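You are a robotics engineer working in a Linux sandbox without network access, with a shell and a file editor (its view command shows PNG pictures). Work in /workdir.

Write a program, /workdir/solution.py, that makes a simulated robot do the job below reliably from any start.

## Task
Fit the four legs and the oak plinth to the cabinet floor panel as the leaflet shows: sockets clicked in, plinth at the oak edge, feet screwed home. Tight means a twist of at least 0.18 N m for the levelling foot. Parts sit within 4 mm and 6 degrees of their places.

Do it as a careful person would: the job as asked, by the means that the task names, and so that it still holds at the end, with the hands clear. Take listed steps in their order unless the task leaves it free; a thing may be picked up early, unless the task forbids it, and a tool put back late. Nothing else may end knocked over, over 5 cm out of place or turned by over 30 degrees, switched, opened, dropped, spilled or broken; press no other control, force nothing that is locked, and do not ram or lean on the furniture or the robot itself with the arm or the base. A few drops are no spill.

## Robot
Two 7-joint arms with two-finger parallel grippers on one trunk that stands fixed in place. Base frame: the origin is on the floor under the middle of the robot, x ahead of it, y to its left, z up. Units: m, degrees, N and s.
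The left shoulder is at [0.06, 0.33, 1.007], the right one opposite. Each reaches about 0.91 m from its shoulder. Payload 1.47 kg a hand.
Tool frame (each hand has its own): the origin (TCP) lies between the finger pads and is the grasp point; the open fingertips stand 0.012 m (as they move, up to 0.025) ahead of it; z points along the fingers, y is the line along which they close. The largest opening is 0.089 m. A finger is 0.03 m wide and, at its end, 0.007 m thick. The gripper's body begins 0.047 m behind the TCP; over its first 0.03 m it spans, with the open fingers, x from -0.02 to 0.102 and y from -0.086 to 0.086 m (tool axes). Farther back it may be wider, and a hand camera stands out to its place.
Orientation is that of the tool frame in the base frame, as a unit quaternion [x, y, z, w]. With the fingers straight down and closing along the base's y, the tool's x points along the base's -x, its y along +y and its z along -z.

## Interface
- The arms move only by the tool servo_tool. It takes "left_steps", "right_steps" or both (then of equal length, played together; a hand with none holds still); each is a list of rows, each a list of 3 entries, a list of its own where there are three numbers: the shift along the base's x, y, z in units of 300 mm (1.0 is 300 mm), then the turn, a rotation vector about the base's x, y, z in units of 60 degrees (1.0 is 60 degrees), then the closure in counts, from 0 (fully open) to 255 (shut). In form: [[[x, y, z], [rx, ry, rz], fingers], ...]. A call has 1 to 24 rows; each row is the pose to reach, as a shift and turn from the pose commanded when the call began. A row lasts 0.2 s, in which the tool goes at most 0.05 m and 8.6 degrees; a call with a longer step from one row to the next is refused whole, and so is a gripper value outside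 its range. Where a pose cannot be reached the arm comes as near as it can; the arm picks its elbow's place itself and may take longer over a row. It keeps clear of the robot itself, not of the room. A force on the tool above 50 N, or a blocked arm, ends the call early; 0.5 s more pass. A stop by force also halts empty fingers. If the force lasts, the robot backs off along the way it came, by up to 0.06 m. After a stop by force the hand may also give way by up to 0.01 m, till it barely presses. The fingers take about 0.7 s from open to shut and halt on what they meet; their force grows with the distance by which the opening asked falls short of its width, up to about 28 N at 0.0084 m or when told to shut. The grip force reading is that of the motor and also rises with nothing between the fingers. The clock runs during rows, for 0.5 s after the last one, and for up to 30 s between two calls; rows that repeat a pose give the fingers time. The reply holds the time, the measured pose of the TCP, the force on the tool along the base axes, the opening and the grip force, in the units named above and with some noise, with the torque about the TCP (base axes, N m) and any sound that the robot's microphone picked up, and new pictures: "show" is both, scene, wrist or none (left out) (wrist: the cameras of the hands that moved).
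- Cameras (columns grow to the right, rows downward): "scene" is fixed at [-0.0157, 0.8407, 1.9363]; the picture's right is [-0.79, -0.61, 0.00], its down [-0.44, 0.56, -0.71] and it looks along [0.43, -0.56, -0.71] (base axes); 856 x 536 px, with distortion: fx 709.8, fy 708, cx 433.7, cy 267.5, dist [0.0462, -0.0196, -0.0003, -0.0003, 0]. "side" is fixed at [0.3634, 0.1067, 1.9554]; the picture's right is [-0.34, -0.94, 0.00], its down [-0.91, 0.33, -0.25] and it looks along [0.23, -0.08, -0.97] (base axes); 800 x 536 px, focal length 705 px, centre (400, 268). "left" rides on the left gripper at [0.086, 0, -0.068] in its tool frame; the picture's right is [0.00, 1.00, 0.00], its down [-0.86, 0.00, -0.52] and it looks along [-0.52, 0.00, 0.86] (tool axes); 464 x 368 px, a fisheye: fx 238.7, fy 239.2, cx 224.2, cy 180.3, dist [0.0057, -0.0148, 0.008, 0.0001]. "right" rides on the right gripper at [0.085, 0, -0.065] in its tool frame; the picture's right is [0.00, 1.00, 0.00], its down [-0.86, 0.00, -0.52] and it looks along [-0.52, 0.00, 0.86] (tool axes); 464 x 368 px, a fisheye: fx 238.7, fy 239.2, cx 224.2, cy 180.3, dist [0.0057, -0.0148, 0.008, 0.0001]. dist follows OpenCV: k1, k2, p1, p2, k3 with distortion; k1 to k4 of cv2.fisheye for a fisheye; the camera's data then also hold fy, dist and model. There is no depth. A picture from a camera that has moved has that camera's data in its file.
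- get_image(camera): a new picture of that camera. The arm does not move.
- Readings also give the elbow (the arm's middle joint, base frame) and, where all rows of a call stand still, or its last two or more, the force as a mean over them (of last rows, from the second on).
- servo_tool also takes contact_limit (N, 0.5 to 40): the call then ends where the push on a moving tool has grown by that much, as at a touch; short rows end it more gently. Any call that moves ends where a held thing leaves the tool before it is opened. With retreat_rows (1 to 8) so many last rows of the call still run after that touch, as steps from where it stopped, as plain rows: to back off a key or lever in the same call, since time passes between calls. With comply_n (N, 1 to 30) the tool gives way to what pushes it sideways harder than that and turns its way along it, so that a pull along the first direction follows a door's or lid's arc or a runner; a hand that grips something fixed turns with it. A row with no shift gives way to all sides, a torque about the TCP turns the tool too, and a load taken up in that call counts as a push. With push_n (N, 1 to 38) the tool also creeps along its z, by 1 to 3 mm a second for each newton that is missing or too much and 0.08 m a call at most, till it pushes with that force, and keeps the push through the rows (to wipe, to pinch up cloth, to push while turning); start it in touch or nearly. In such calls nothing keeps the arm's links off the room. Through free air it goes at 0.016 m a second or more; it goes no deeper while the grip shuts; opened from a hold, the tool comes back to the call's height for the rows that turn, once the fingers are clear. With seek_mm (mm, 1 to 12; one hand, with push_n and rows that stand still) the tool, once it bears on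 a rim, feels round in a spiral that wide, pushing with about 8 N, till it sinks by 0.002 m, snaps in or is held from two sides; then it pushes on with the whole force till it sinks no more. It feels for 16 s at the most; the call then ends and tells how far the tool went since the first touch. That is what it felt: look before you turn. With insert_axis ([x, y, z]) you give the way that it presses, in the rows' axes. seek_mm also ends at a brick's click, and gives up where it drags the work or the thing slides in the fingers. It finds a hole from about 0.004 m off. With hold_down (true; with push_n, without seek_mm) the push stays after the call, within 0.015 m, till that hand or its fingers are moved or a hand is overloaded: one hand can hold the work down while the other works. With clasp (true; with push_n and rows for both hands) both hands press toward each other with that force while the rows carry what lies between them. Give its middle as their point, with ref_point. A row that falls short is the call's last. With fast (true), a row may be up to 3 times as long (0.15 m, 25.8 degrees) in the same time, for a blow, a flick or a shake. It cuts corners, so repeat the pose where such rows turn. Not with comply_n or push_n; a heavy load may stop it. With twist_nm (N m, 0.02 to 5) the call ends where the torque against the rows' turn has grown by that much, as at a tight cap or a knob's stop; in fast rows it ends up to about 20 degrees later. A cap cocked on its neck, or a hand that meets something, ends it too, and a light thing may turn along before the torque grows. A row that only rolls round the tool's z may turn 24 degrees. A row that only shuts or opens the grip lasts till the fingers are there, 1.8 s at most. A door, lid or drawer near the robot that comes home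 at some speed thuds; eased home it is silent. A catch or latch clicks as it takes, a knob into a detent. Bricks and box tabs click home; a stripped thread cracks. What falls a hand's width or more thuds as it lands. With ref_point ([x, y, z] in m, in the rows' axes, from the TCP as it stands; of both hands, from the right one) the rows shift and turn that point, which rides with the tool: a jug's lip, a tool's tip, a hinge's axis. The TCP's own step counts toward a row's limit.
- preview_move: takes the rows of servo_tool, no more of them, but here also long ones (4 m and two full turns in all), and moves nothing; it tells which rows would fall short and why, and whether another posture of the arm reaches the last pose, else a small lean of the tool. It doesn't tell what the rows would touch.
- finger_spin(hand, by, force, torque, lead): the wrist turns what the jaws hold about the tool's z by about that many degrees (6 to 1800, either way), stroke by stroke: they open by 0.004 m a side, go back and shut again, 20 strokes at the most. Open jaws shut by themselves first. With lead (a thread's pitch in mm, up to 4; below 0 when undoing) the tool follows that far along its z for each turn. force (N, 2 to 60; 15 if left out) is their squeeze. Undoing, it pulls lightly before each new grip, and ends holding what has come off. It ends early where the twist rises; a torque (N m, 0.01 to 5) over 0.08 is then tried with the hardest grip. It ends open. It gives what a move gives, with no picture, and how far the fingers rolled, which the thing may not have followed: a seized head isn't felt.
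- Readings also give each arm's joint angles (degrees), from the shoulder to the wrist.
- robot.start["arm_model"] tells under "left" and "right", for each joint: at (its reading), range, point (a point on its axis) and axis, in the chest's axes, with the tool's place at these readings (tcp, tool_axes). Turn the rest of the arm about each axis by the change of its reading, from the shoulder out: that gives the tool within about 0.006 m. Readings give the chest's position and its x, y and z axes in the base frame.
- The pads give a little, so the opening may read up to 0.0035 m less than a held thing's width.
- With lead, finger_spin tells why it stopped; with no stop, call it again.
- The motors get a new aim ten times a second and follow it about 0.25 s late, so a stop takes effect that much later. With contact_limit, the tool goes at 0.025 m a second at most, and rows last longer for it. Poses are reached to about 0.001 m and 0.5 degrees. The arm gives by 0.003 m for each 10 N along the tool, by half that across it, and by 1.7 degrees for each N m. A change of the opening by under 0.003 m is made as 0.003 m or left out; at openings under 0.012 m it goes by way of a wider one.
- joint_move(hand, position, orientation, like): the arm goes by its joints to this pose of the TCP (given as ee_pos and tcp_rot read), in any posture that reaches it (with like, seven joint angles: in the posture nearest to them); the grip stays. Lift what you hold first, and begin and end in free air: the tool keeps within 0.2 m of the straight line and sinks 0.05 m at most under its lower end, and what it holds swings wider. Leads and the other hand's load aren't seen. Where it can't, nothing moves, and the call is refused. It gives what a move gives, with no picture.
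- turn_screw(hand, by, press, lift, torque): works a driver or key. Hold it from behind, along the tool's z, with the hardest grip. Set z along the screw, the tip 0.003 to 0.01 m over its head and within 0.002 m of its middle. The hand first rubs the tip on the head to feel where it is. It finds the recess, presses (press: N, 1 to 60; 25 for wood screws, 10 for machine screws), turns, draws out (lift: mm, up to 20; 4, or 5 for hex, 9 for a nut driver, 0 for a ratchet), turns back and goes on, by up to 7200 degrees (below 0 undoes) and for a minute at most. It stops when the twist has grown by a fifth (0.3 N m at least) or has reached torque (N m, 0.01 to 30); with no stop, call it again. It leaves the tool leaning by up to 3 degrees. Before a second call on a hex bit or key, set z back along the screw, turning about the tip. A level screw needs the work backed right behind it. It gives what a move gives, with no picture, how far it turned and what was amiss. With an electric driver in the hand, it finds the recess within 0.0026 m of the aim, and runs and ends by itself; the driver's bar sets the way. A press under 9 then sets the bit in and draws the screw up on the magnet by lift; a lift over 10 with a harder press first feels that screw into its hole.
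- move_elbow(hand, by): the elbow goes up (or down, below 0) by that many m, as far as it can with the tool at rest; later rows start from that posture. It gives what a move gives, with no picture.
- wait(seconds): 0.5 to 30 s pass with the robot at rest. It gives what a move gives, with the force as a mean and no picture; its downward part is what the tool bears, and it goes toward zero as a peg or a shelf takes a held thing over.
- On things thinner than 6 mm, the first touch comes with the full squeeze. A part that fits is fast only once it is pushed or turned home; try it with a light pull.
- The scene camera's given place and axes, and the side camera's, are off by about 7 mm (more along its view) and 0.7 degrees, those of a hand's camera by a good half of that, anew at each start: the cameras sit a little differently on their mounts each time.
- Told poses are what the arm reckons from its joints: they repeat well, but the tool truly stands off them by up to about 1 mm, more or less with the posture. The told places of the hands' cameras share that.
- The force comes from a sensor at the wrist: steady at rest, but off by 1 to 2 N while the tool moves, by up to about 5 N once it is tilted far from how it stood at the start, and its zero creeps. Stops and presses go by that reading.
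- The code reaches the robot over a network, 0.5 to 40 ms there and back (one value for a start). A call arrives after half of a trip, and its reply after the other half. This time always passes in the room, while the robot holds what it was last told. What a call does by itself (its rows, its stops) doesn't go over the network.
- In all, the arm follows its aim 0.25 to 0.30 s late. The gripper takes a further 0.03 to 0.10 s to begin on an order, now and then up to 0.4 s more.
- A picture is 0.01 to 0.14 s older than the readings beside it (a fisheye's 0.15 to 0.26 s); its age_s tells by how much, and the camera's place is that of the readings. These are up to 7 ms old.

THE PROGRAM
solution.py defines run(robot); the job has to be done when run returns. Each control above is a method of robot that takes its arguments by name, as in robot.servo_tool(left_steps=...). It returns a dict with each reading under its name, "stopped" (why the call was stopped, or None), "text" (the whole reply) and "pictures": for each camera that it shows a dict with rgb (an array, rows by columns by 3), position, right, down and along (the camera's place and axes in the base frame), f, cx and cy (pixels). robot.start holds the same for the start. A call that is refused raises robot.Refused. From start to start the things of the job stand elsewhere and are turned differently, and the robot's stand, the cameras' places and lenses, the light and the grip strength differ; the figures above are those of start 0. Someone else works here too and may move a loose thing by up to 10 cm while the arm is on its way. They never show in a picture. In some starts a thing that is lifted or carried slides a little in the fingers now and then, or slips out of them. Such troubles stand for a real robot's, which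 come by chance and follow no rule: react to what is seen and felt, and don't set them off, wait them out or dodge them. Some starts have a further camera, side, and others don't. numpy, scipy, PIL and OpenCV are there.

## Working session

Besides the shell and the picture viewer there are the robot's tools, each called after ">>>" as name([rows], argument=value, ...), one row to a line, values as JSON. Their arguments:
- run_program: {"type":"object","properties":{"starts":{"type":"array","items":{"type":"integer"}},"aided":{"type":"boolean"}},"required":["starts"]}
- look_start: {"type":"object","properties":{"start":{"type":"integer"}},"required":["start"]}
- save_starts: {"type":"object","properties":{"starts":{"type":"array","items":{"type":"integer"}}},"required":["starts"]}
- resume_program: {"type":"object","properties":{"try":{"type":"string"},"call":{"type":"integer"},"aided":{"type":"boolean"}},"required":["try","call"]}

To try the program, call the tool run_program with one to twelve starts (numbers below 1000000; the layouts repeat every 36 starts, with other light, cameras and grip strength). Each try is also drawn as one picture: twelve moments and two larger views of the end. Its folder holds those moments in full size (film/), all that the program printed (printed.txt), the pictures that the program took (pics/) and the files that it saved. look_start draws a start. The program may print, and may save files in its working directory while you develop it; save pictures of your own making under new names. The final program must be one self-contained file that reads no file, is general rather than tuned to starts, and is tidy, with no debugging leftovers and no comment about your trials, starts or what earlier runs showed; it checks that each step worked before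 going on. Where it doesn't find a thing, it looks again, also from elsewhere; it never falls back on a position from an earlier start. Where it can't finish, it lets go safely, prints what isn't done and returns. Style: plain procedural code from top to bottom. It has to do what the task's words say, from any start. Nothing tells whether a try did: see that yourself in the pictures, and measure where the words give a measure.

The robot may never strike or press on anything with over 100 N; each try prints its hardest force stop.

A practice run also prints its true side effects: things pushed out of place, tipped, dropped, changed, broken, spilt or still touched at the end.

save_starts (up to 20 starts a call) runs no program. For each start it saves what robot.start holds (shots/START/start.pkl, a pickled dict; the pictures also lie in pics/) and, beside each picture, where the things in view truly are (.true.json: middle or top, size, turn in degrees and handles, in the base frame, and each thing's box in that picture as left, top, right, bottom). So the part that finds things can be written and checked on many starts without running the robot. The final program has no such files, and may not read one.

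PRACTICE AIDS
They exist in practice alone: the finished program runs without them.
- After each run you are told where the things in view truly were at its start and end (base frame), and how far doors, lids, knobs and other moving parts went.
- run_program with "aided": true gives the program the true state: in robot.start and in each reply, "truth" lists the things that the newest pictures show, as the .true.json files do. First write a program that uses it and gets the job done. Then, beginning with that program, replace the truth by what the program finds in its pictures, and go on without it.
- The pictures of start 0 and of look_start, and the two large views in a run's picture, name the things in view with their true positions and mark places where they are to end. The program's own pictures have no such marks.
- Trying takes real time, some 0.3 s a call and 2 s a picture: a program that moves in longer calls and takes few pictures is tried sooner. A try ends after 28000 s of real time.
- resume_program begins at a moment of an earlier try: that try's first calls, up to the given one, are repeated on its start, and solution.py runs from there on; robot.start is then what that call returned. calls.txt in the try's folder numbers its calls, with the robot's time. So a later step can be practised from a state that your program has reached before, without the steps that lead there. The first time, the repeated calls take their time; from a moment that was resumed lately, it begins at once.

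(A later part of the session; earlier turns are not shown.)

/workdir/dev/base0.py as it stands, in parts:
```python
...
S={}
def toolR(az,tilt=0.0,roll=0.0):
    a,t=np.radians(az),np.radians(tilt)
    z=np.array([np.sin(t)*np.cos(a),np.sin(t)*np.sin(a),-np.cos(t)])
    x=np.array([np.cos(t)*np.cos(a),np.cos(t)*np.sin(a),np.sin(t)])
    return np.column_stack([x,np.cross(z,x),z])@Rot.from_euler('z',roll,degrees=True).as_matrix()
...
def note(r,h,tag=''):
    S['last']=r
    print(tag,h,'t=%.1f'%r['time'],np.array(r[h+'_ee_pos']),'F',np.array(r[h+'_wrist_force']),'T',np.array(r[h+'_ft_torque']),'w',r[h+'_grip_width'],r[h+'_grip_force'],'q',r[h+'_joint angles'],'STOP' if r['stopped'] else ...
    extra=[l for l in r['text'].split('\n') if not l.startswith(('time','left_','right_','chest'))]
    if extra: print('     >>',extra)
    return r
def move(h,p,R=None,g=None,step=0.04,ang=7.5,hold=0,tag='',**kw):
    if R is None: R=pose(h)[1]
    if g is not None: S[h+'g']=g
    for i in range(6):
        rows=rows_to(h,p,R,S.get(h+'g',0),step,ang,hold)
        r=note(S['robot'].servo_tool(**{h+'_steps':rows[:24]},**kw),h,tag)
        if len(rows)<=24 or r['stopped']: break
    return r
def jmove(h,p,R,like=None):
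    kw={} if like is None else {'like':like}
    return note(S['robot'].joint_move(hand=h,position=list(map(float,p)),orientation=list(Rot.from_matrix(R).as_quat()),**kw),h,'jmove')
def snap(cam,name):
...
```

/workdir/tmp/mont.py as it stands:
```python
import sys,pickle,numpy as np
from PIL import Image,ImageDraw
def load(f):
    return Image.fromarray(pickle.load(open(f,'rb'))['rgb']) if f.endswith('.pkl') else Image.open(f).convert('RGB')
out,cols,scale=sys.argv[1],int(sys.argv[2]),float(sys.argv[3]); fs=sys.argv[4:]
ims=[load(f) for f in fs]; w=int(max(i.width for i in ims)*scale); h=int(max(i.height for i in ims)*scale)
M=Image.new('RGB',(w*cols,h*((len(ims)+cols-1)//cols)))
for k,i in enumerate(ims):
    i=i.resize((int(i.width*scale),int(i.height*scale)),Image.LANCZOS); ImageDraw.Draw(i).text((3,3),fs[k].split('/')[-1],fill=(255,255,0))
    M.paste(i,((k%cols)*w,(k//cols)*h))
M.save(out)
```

View /workdir/tmp/a.png

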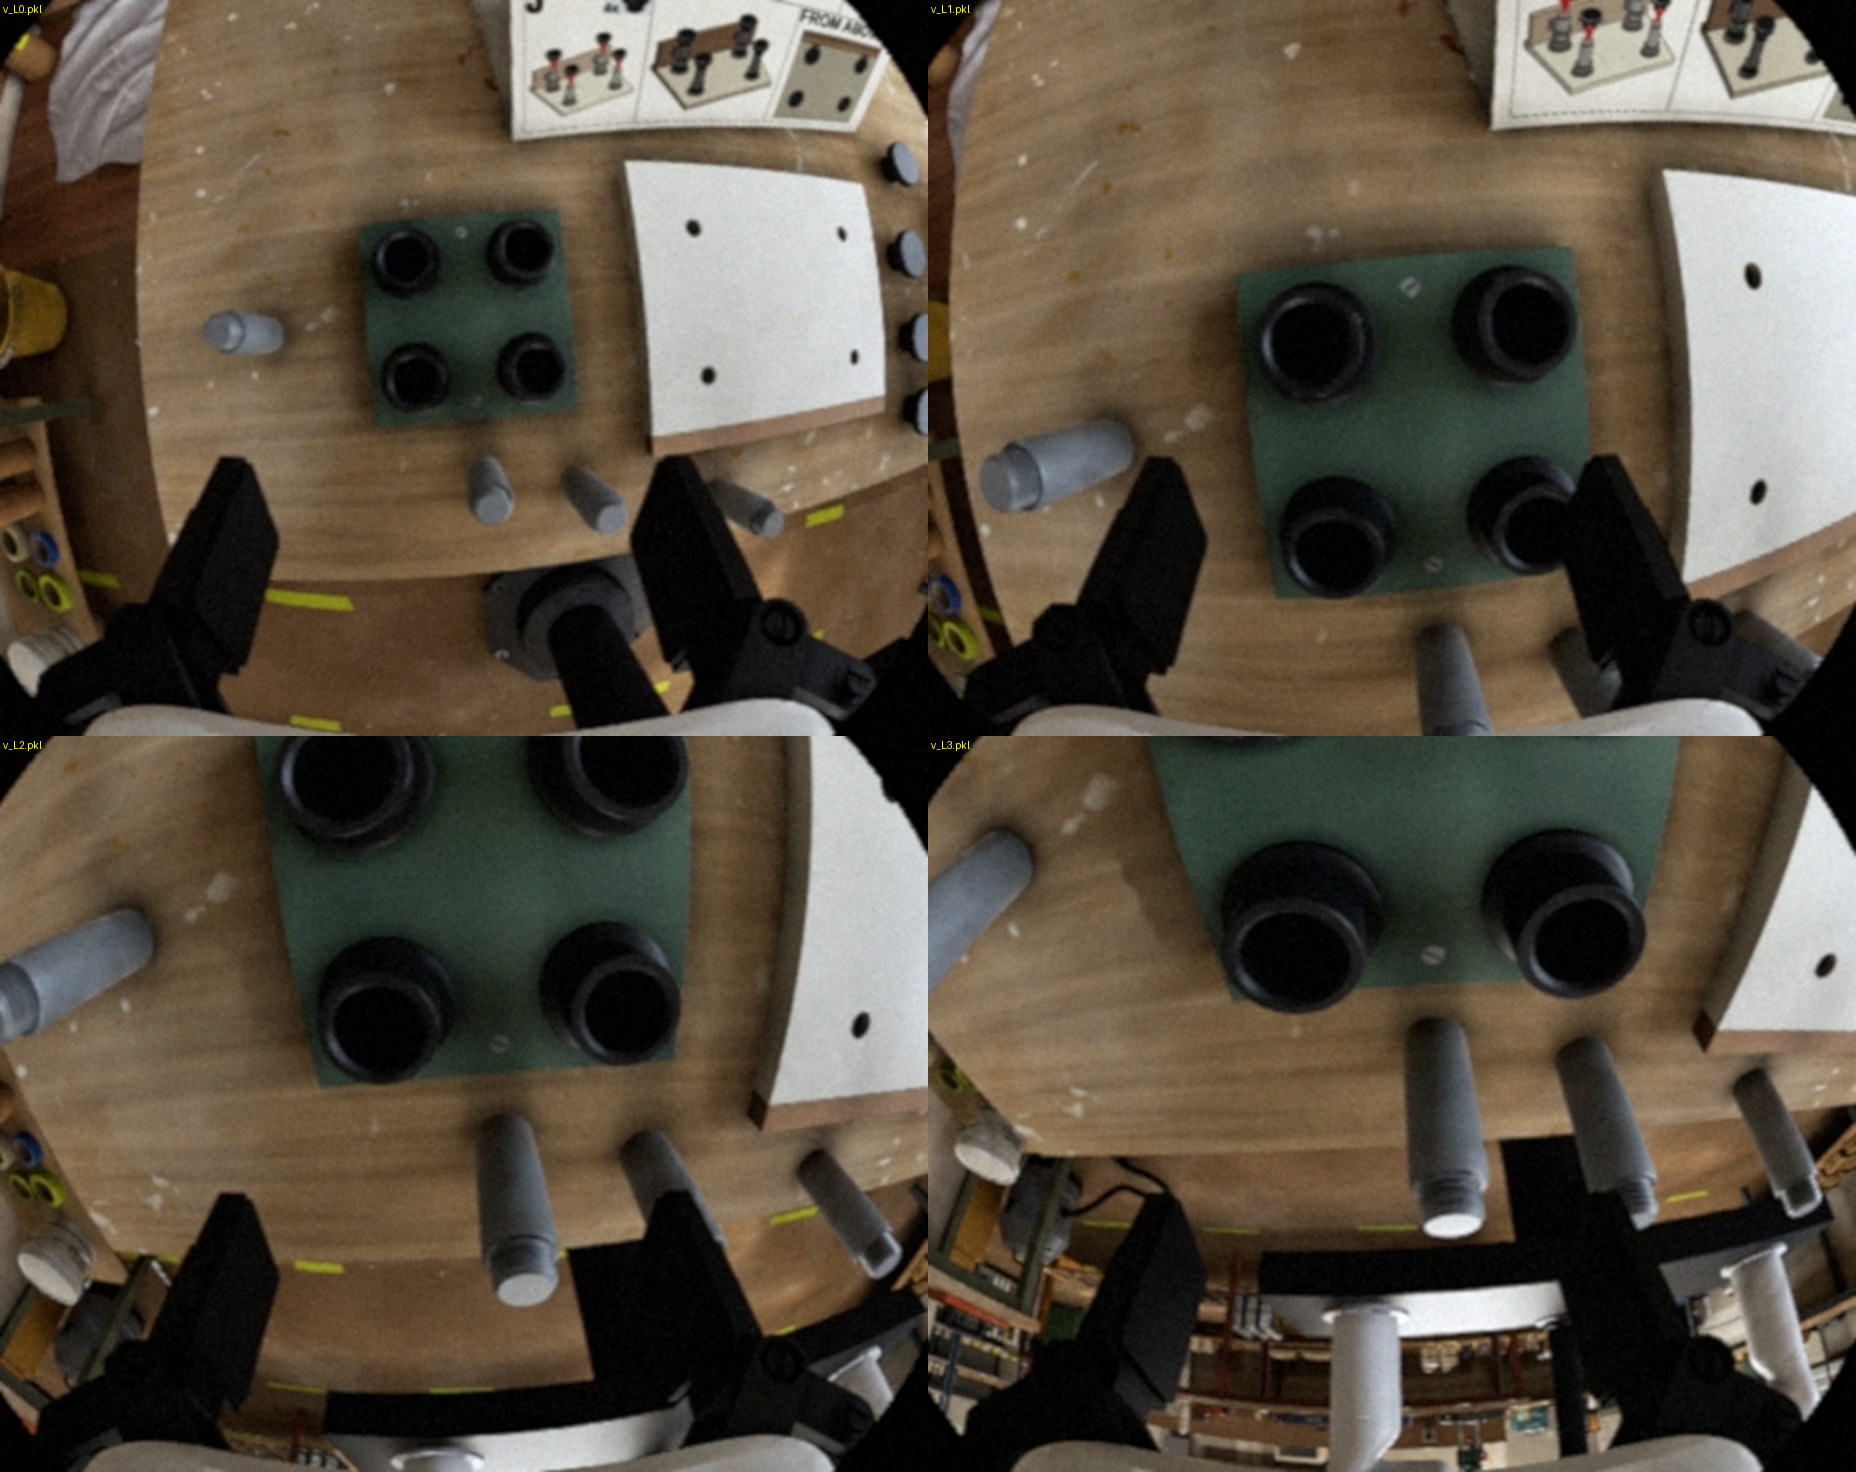

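View /workdir/tmp/b.png

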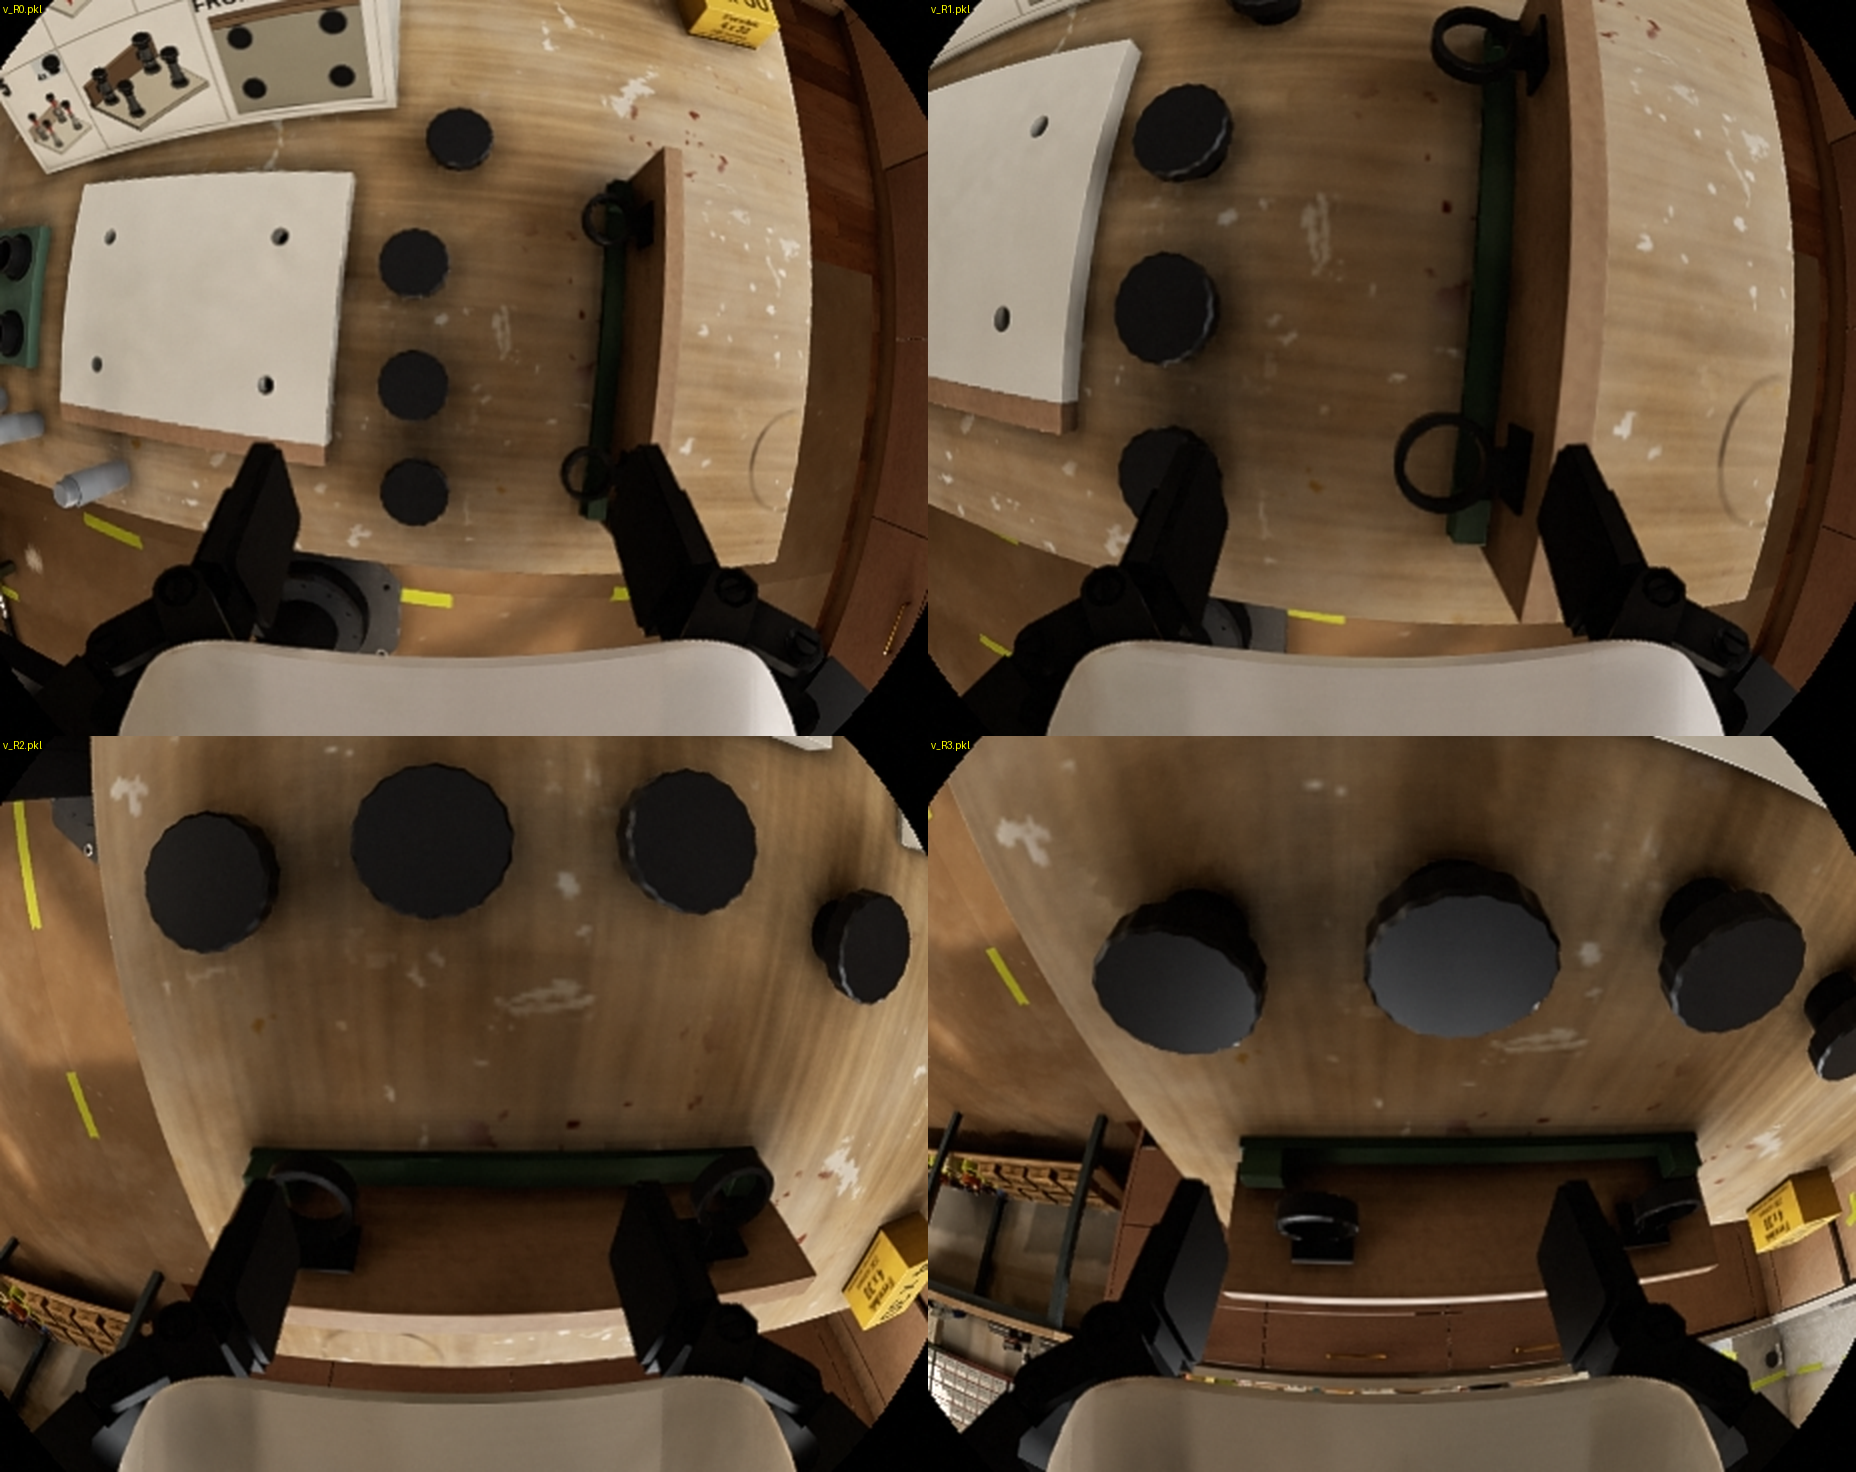

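View /workdir/tmp/c.png

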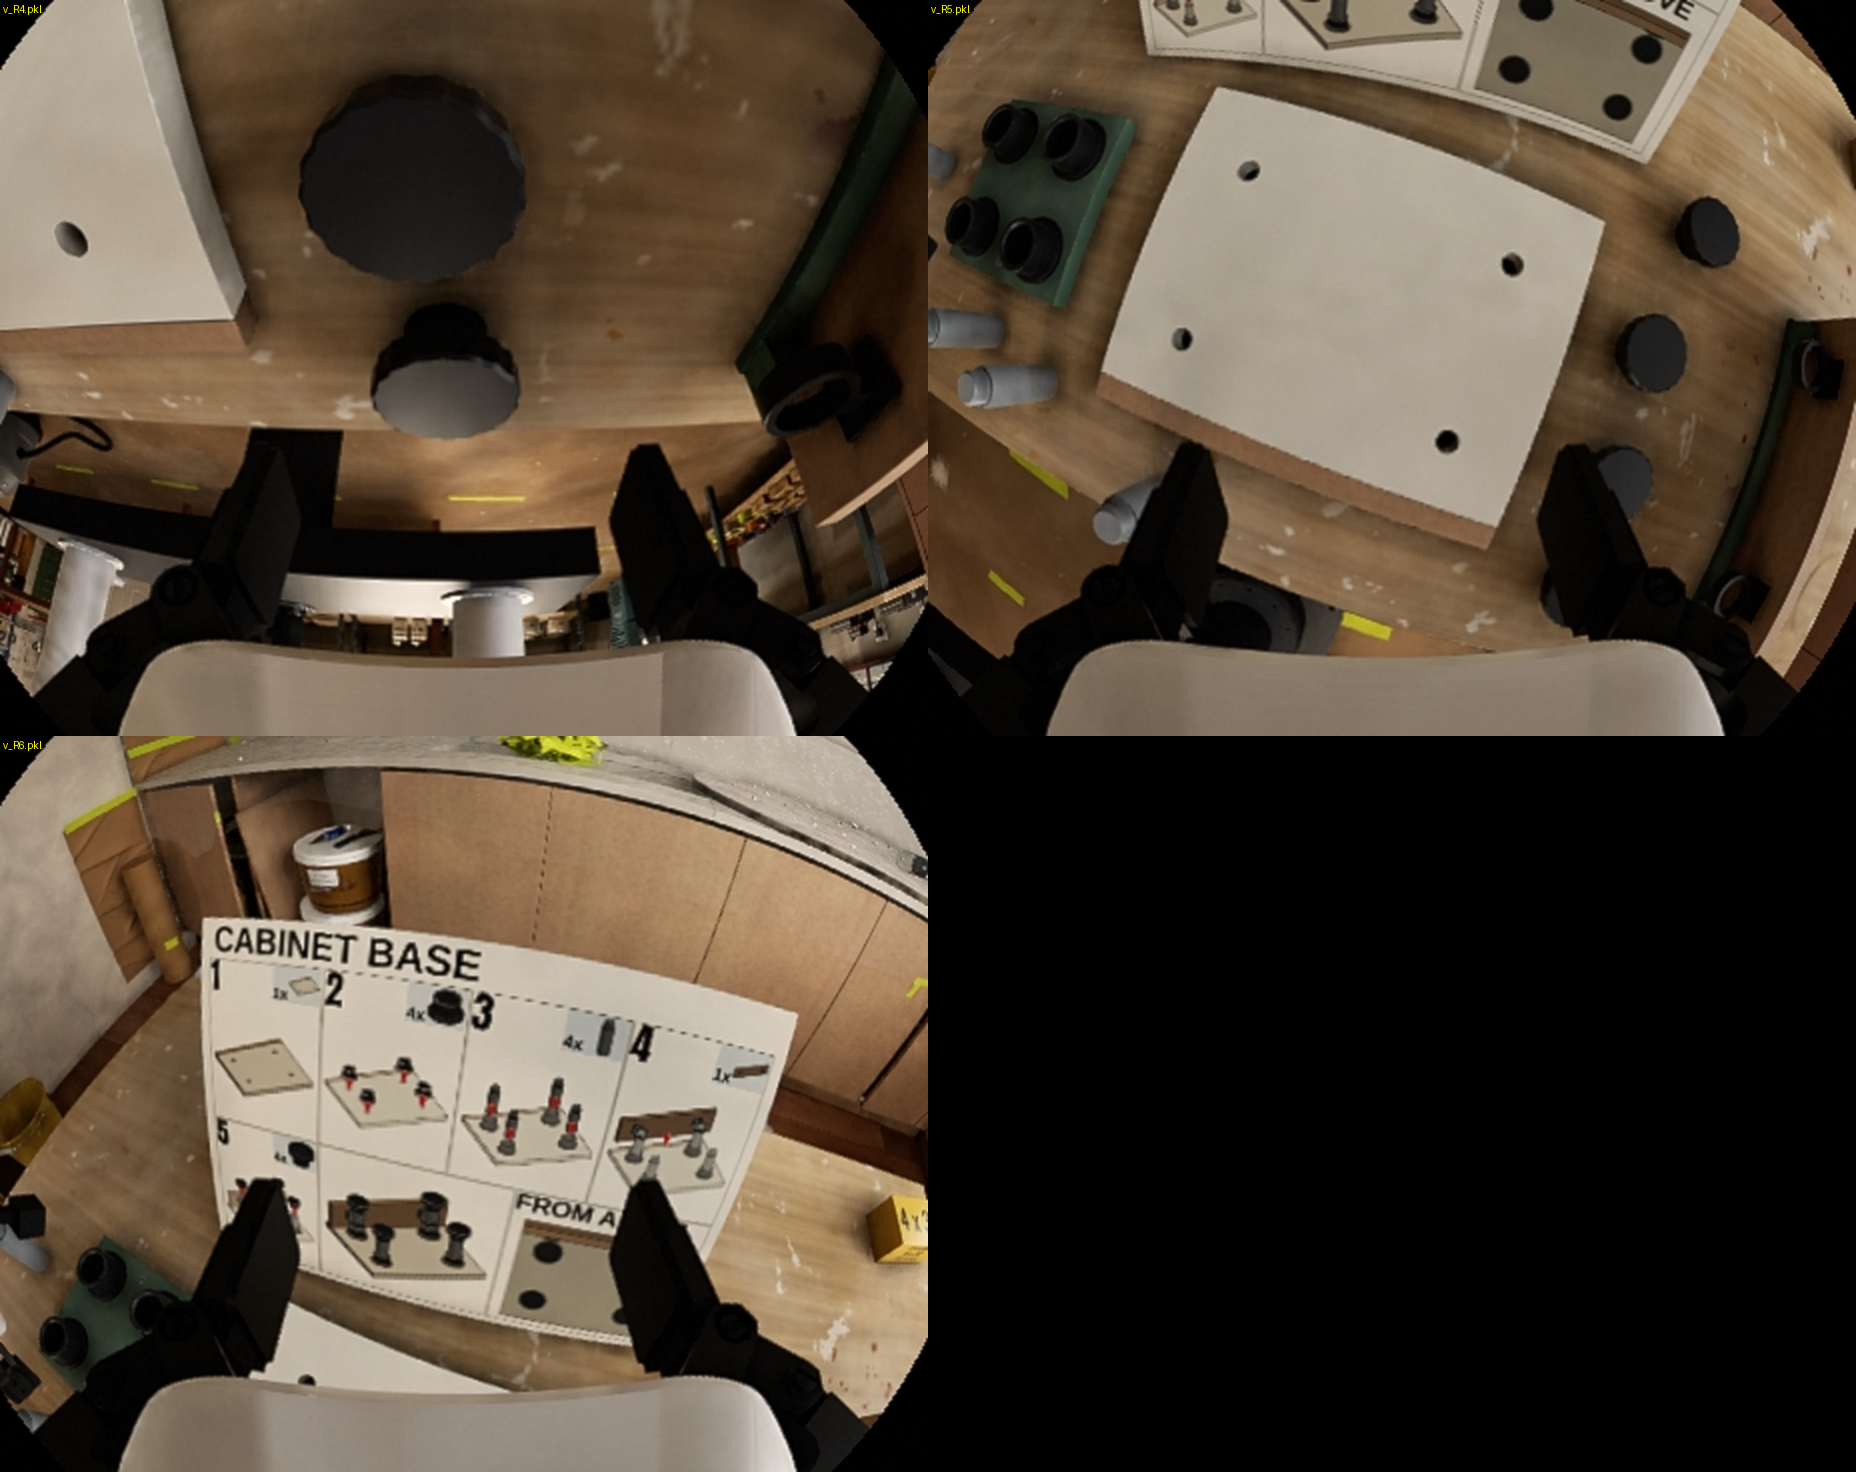

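```bash
cd /workdir; cat > tmp/cam.py <<'E'
import numpy as np, pickle, cv2
from scipy.spatial.transform import Rotation as Rot
np.set_printoptions(precision=4,suppress=True,linewidth=200)
def load(f): return pickle.load(open(f,'rb'))
def camR(p):
    R=np.column_stack([p['right'],p['down'],p['along']]); U,_,V=np.linalg.svd(R); return U@V
def project(p,X,R=None,t=None):
    R=camR(p) if R is None else R; t=np.array(p['position']) if t is None else t
    c=(np.asarray(X)-t)@R; r=np.hypot(c[...,0],c[...,1])+1e-12; k=p.get('dist',np.zeros(5))
    if p.get('model')=='fisheye':
        th=np.arctan2(r,c[...,2]); s=th*(1+k[0]*th**2+k[1]*th**4+k[2]*th**6+k[3]*th**8)/r
    else:
        q=(r/c[...,2])**2; s=(1+k[0]*q+k[1]*q*q)/c[...,2]
    return np.stack([p['f']*s*c[...,0]+p['cx'],p.get('fy',p['f'])*s*c[...,1]+p['cy']],-1)
def ortho(p,z,x0,x1,y0,y1,res=0.0005,R=None,t=None):
    xs=np.arange(x1,x0,-res); ys=np.arange(y1,y0,-res)
    X,Y=np.meshgrid(xs,ys,indexing='ij'); uv=project(p,np.stack([X,Y,np.full_like(X,z)],-1),R,t).astype(np.float32)
    return cv2.remap(p['rgb'],uv[...,0],uv[...,1],cv2.INTER_CUBIC)
def grid(im,x1,y1,res,step=0.01):
    im=im.copy()
    for i in range(0,im.shape[0],int(round(step/res))):
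        im[i,::6]=(255,255,0); 
        if (i//int(round(step/res)))%5==0: cv2.putText(im,'%.2f'%(x1-i*res),(0,i+10),0,0.4,(0,255,255))
    for j in range(0,im.shape[1],int(round(step/res))):
        im[::6,j]=(255,255,0)
        if (j//int(round(step/res)))%5==0: cv2.putText(im,'%.2f'%(y1-j*res),(j,22),0,0.4,(0,255,255))
    return im
def save(f,im): cv2.imwrite(f,im[...,::-1])
E
cd tmp; python3 -c "
from cam import *
d='../runs/003_start0/'
a=grid(ortho(load(d+'v_R5.pkl'),0.758,0.57,0.87,-0.23,0.13),0.87,0.13,0.0005)
b=grid(ortho(load(d+'v_R0.pkl'),0.758,0.57,0.87,-0.23,0.13),0.87,0.13,0.0005)
save('a.png',np.hstack([a,b]))
"
```

```text
(no output)
```

View /workdir/tmp/a.png

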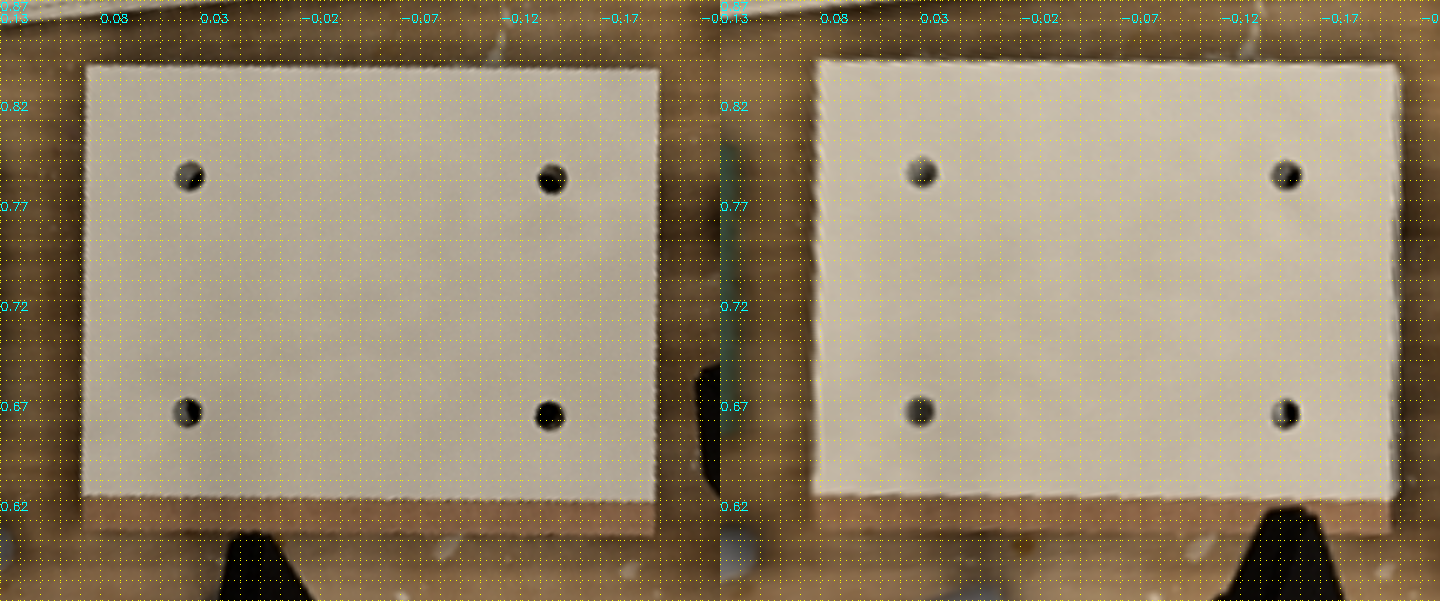

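```bash
cd /workdir; cat >> dev/base0.py <<'E'
def grip(h,g,n=5):
    S[h+'g']=g
    return note(S['robot'].servo_tool(**{h+'_steps':[[[0,0,0],[0,0,0],int(g)]]*n}),h,'grip%d'%g)
def rel(h,d,n=1,hold=0,w=(0,0,0),tag='rel',**kw):
    rows=[[list(np.array(d)*k/n/0.3),list(np.array(w)*k/n/60),S.get(h+'g',0)] for k in range(1,n+1)]
    return note(S['robot'].servo_tool(**{h+'_steps':rows+[rows[-1]]*hold},**kw),h,tag)
def camview(h,target,dist,az,tilt,roll=0):
    R=toolR(az,tilt,roll); along=R@np.array([-0.518,0,0.856])
    return np.array(target)-dist*along-R@np.array([0.086,0,-0.068]),R
E
sed -i 's/if not l.startswith((.time.,.left_.,.right_.,.chest.))/if not l.startswith(("time","left_","right_","chest","left joints allow","right joints allow"))/' dev/base0.py
cat dev/base0.py > solution.py; cat >> solution.py <<'E'
def run(robot):
    S['robot']=robot; S['last']=robot.start
    jmove('left',[0.55,0.30,1.02],toolR(0,0),[0,10,0,90,0,80,0])
    jmove('right',[0.55,-0.30,1.02],toolR(0,0),[0,10,0,90,0,80,0])
    for g in (40,80,120,160,200,230,255,0): grip('left',g,3)
    c=[0.71,-0.05,0.758]
    for h,sg in (('right',1),('left',-1)):
        for k,(dist,az,tilt,roll) in enumerate([(0.27,20,30,0),(0.2,20,45,0),(0.27,60,30,0),(0.27,-15,30,0),(0.27,25,12,90),(0.27,25,12,-90),(0.25,25,25,160),(0.36,25,30,0)]):
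            p,R=camview(h,c,dist,sg*az,tilt,sg*roll)
            if k in (5,6,7): move(h,p,toolR(sg*25,20,0))
            move(h,p,R,hold=1); snap(h,f'cal{h[0]}{k}')
        move(h,[0.55,-sg*0.30,1.02],toolR(0,0))
    h='left'
    move(h,[0.768,0.283,0.88],toolR(-5,30),g=50)
    move(h,[0.768,0.283,0.786],step=0.02,hold=1); snap(h,'s0')
    grip(h,255); snap(h,'s1')
    move(h,[0.768,0.283,0.88],step=0.02,hold=1); snap(h,'s2')
    move(h,[0.661,0.044,0.90],toolR(-25,30),hold=1); snap(h,'s3')
    move('right',[0.60,-0.08,0.88],toolR(90,90,-90),hold=1); snap('right','s4')
    move('right',[0.60,-0.03,0.86],toolR(90,90,-90),hold=1); snap('right','s5')
    move('right',[0.60,-0.15,0.95],toolR(90,60,0),hold=1)
    move('right',[0.66,-0.04,0.83],toolR(80,75,0),hold=1)
    move(h,[0.661,0.044,0.805],hold=1); snap(h,'s6'); snap('right','s7')
    for k in range(24):
        r=rel(h,[0,0,-0.0015],hold=2)
        if r['left_wrist_force'][2]>32: break
    snap(h,'s8'); r=snap('right','s9'); print([t for t in r['truth'] if t['name'] in('leg socket','cabinet floor panel')])
E
```

```text
(no output)
```

>>> run_program(starts=[0], aided=true)

```text
start 0: the program ran to its end; ended at 137 s after 95 calls; force stops 0; side effects: pl socket2 is still touched; picture: runs/004_start0/film.png
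truly, at the start (base frame, m): cabinet floor panel middle [0.721, -0.051, 0.749], turned -90.0 degrees; leg tube middle [0.552, 0.027, 0.787], turned -110.0 degrees; leg tube middle [0.584, 0.162, 0.787], turned -93.0 degrees; leg tube middle [0.601, 0.239, 0.787], turned -71.0 degrees; leg tube middle [0.726, 0.404, 0.787], turned -104.0 degrees; oak plinth middle [0.715, -0.419, 0.788], turned 0.0 degrees; leg socket middle [0.682, 0.283, 0.766], turned -90.0 degrees; levelling foot middle [0.589, -0.277, 0.757], turned -69.0 degrees; leg socket middle [0.682, 0.197, 0.766], turned -90.0 degrees; levelling foot middle [0.673, -0.27, 0.757], turned -103.0 degrees; leg socket middle [0.768, 0.283, 0.766], turned -90.0 degrees; levelling foot middle [0.766, -0.262, 0.757], turned -87.0 degrees; leg socket middle [0.768, 0.197, 0.766], turned -90.0 degrees; levelling foot middle [0.874, -0.288, 0.757], turned -106.0 degrees
truly, at the end (base frame, m): cabinet floor panel middle [0.721, -0.051, 0.749], turned -90.0 degrees; leg tube middle [0.552, 0.027, 0.787], turned -110.0 degrees; leg tube middle [0.584, 0.162, 0.787], turned -93.0 degrees; leg tube middle [0.601, 0.239, 0.787], turned -71.0 degrees; leg tube middle [0.726, 0.404, 0.787], turned -104.0 degrees; oak plinth middle [0.715, -0.419, 0.788], turned 0.0 degrees; leg socket middle [0.682, 0.283, 0.766], turned -90.0 degrees; levelling foot middle [0.589, -0.277, 0.757], turned -69.0 degrees; leg socket middle [0.682, 0.197, 0.766], turned -90.0 degrees; levelling foot middle [0.673, -0.27, 0.757], turned -103.0 degrees; leg socket middle [0.662, 0.044, 0.766], turned -110.0 degrees; levelling foot middle [0.766, -0.262, 0.757], turned -87.0 degrees; leg socket middle [0.768, 0.197, 0.766], turned -90.0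 degrees; levelling foot middle [0.874, -0.288, 0.757], turned -106.0 degrees; leaflet middle [0.987, -0.01, 0.873], turned -84.0 degrees
28.0 q [13.4, 39.1, 9.9, 106.0, -34.4, 6.5, 27.6]  
rel left t=124.4 [0.6609 0.0443 0.787 ] F [0.5 3.5 2.9] T [-0.14 -0.1  -0.06] w 0.0537 27.9 q [13.4, 39.2, 9.8, 106.1, -34.5, 6.3, 27.6]  
rel left t=125.6 [0.661  0.0443 0.787 ] F [-0.3  3.9  4.5] T [-0.12 -0.06 -0.05] w 0.0537 27.9 q [13.4, 39.2, 9.8, 106.0, -34.4, 6.3, 27.6]  
rel left t=126.7 [0.6611 0.0442 0.787 ] F [-0.9  4.4  6. ] T [-0.11 -0.03 -0.06] w 0.0537 28.0 q [13.4, 39.2, 9.7, 106.0, -34.4, 6.3, 27.6]  
rel left t=127.8 [0.6613 0.0442 0.7869] F [-2.3  5.2  8.8] T [-0.1   0.03 -0.07] w 0.0537 27.8 q [13.5, 39.3, 9.7, 106.0, -34.5, 6.2, 27.6]  
rel left t=128.9 [0.6614 0.0442 0.7869] F [-3.3  5.8 10.2] T [-0.1   0.03 -0.06] w 0.0537 27.6 q [13.5, 39.3, 9.7, 105.9, -34.5, 6.2, 27.6]  
rel left t=130.1 [0.6617 0.0443 0.7867] F [-4.8  6.6 13.1] T [-0.08  0.07 -0.06] w 0.0537 27.3 q [13.5, 39.3, 9.6, 105.9, -34.5, 6.2, 27.6]  
rel left t=131.2 [0.6618 0.0443 0.7867] F [-4.7  7.3 14.2] T [-0.06  0.06 -0.05] w 0.0537 27.9 q [13.7, 39.3, 9.4, 105.9, -34.5, 6.1, 27.8]  
rel left t=132.3 [0.6618 0.0442 0.7866] F [-5.9  8.3 17. ] T [-0.05  0.12 -0.07] w 0.0537 26.9 q [13.8, 39.3, 9.3, 105.9, -34.5, 6.0, 27.8]  
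rel left t=133.4 [0.6619 0.0442 0.7866] F [-6.8  8.6 18.4] T [-0.02  0.13 -0.06] w 0.0537 27.9 q [13.8, 39.4, 9.2, 105.9, -34.6, 6.0, 27.9]  
rel left t=134.6 [0.6619 0.0442 0.7865] F [-8.5  9.6 21.3] T [ 0.01  0.16 -0.05] w 0.0537 28.0 q [13.9, 39.4, 9.1, 105.9, -34.6, 5.9, 27.9]  
rel left t=135.7 [0.6619 0.0442 0.7865] F [-9.3 10.1 22.7] T [ 0.04  0.16 -0.04] w 0.0537 28.4 q [14.0, 39.4, 9.0, 105.9, -34.6, 5.8, 28.0]  
rel left t=136.8 [0.6617 0.0442 0.7854] F [-10.5  11.   24.1] T [ 0.    0.23 -0.05] w 0.0537 28.4 q [14.0, 39.5, 9.0, 106.0, -34.7, 5.7, 28.0]  
     >> ['heard: snap']
[{'name': 'cabinet floor panel', 'centre': [0.721, -0.051, 0.749], 'size': [0.3, 0.244, 0.018], 'yaw': -90.0, 'tilt': 0, 'foot_top_z': [0.74, 0.758]}, {'name': 'leg socket', 'centre': [0.682, 0.283, 0.766], 'size': [0.054, 0.054, 0.04], 'yaw': -90.0, 'tilt': 0, 'foot_top_z': [0.746, 0.786]}, {'name': 'leg socket', 'centre': [0.682, 0.197, 0.766], 'size': [0.054, 0.054, 0.04], 'yaw': -90.0, 'tilt': 0, 'foot_top_z': [0.746, 0.786]}, {'name': 'leg socket', 'centre': [0.662, 0.044, 0.766], 'size': [0.054, 0.054, 0.04], 'yaw': -110.0, 'tilt': 0, 'foot_top_z': [0.746, 0.786]}, {'name': 'leg socket', 'centre': [0.768, 0.197, 0.766], 'size': [0.054, 0.054, 0.04], 'yaw': -90.0, 'tilt': 0, 'foot_top_z': [0.746, 0.786]}]
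```

```bash
cd /workdir/runs/004_start0; grep -E "^grip" printed.txt | sed 's/ F .* w / w /; s/ q .*//' ; tail -32 printed.txt | head -19 | sed 's/ q .*//'; python3 ../../tmp/mont.py ../../tmp/a.png 4 1.05 v_s0.pkl v_s1.pkl v_s2.pkl v_s3.pkl v_s4.pkl v_s5.pkl v_s6.pkl v_s7.pkl v_s8.pkl v_s9.pkl v_call0.pkl v_call6.pkl
```

```text
grip40 left t=8.1 [0.55   0.2999 1.0201] w 0.0748 0.0
grip80 left t=9.4 [0.55   0.3    1.0202] w 0.0608 0.0
grip120 left t=10.8 [0.55   0.3    1.0201] w 0.0467 0.0
grip160 left t=12.1 [0.55   0.3    1.0201] w 0.0327 0.0
grip200 left t=13.4 [0.55   0.3    1.0202] w 0.0189 0.0
grip230 left t=14.7 [0.55   0.3    1.0201] w 0.0081 0.0
grip255 left t=16.0 [0.55   0.3    1.0201] w 0.0 22.6
grip0 left t=17.8 [0.55   0.3    1.0201] w 0.0888 0.0
grip255 left t=93.1 [0.7682 0.2828 0.7855] w 0.0537 28.3
 right t=104.6 [ 0.6    -0.0295  0.8603] F [-0.7 -0.3 -0.4] T [ 0.06  0.01 -0.11] w 0.0888 0.0
 right t=106.7 [ 0.5997 -0.0911  0.9056] F [-0.6  0.1 -0.1] T [ 0.02 -0.03 -0.09] w 0.0888 0.0
     >> ['right hand out of reach, approached as far as the arm can: row 7 (row 7: joint 7 at its end (1 is at the shoulder); short by 0.005 m and 3.0 degrees)']
 right t=107.4 [ 0.6007 -0.0907  0.905 ] F [-1.1 -0.4 -0.4] T [ 0.08 -0.04 -0.17] w 0.0888 0.0
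     >> ['right hand out of reach, approached as far as the arm can: row 1 (row 1: joint 7 at its end (1 is at the shoulder); short by 0.015 m and 6.0 degrees)']
 left t=108.9 [0.661  0.0439 0.8053] F [-0.5  1.   0.3] T [-0.13 -0.06 -0.05] w 0.0537 28.1
rel left t=110.0 [0.6609 0.0438 0.8037] F [-0.5  1.1  0.3] T [-0.13 -0.06 -0.05] w 0.0537 28.2
rel left t=111.2 [0.6611 0.0439 0.8024] F [-0.6  1.3  0.3] T [-0.16 -0.07 -0.07] w 0.0537 27.1
rel left t=112.3 [0.6609 0.0441 0.8008] F [-0.5  1.1  0.1] T [-0.14 -0.07 -0.06] w 0.0537 28.1
rel left t=113.4 [0.661  0.0442 0.7994] F [-0.5  1.1  0.4] T [-0.14 -0.05 -0.06] w 0.0537 27.4
rel left t=114.5 [0.6611 0.0441 0.7978] F [-0.5  1.   0.3] T [-0.13 -0.05 -0.06] w 0.0537 27.9
rel left t=115.7 [0.6611 0.0442 0.7964] F [-0.6  1.1  0.2] T [-0.13 -0.07 -0.04] w 0.0537 27.6
rel left t=116.8 [0.6611 0.0442 0.7949] F [1.  2.4 1. ] T [-0.14 -0.13 -0.06] w 0.0537 27.8
rel left t=117.9 [0.6611 0.0442 0.7925] F [ 0.2  1.4 -0.2] T [-0.11 -0.07 -0.05] w 0.0537 28.0
rel left t=119.2 [0.6611 0.0443 0.7917] F [-0.3  1.5  0.4] T [-0.13 -0.04 -0.06] w 0.0537 28.4
rel left t=120.3 [0.6611 0.0443 0.7907] F [-0.4  1.4  0.2] T [-0.13 -0.05 -0.06] w 0.0537 27.6
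rel left t=122.2 [0.6611 0.0445 0.7886] F [1.  2.2 0. ] T [-0.13 -0.1  -0.06] w 0.0537 27.5
rel left t=123.3 [0.6609 0.0444 0.7872] F [1.1 3.  0.2] T [-0.12 -0.13 -0.05] w 0.0537 28.0
rel left t=124.4 [0.6609 0.0443 0.787 ] F [0.5 3.5 2.9] T [-0.14 -0.1  -0.06] w 0.0537 27.9
```

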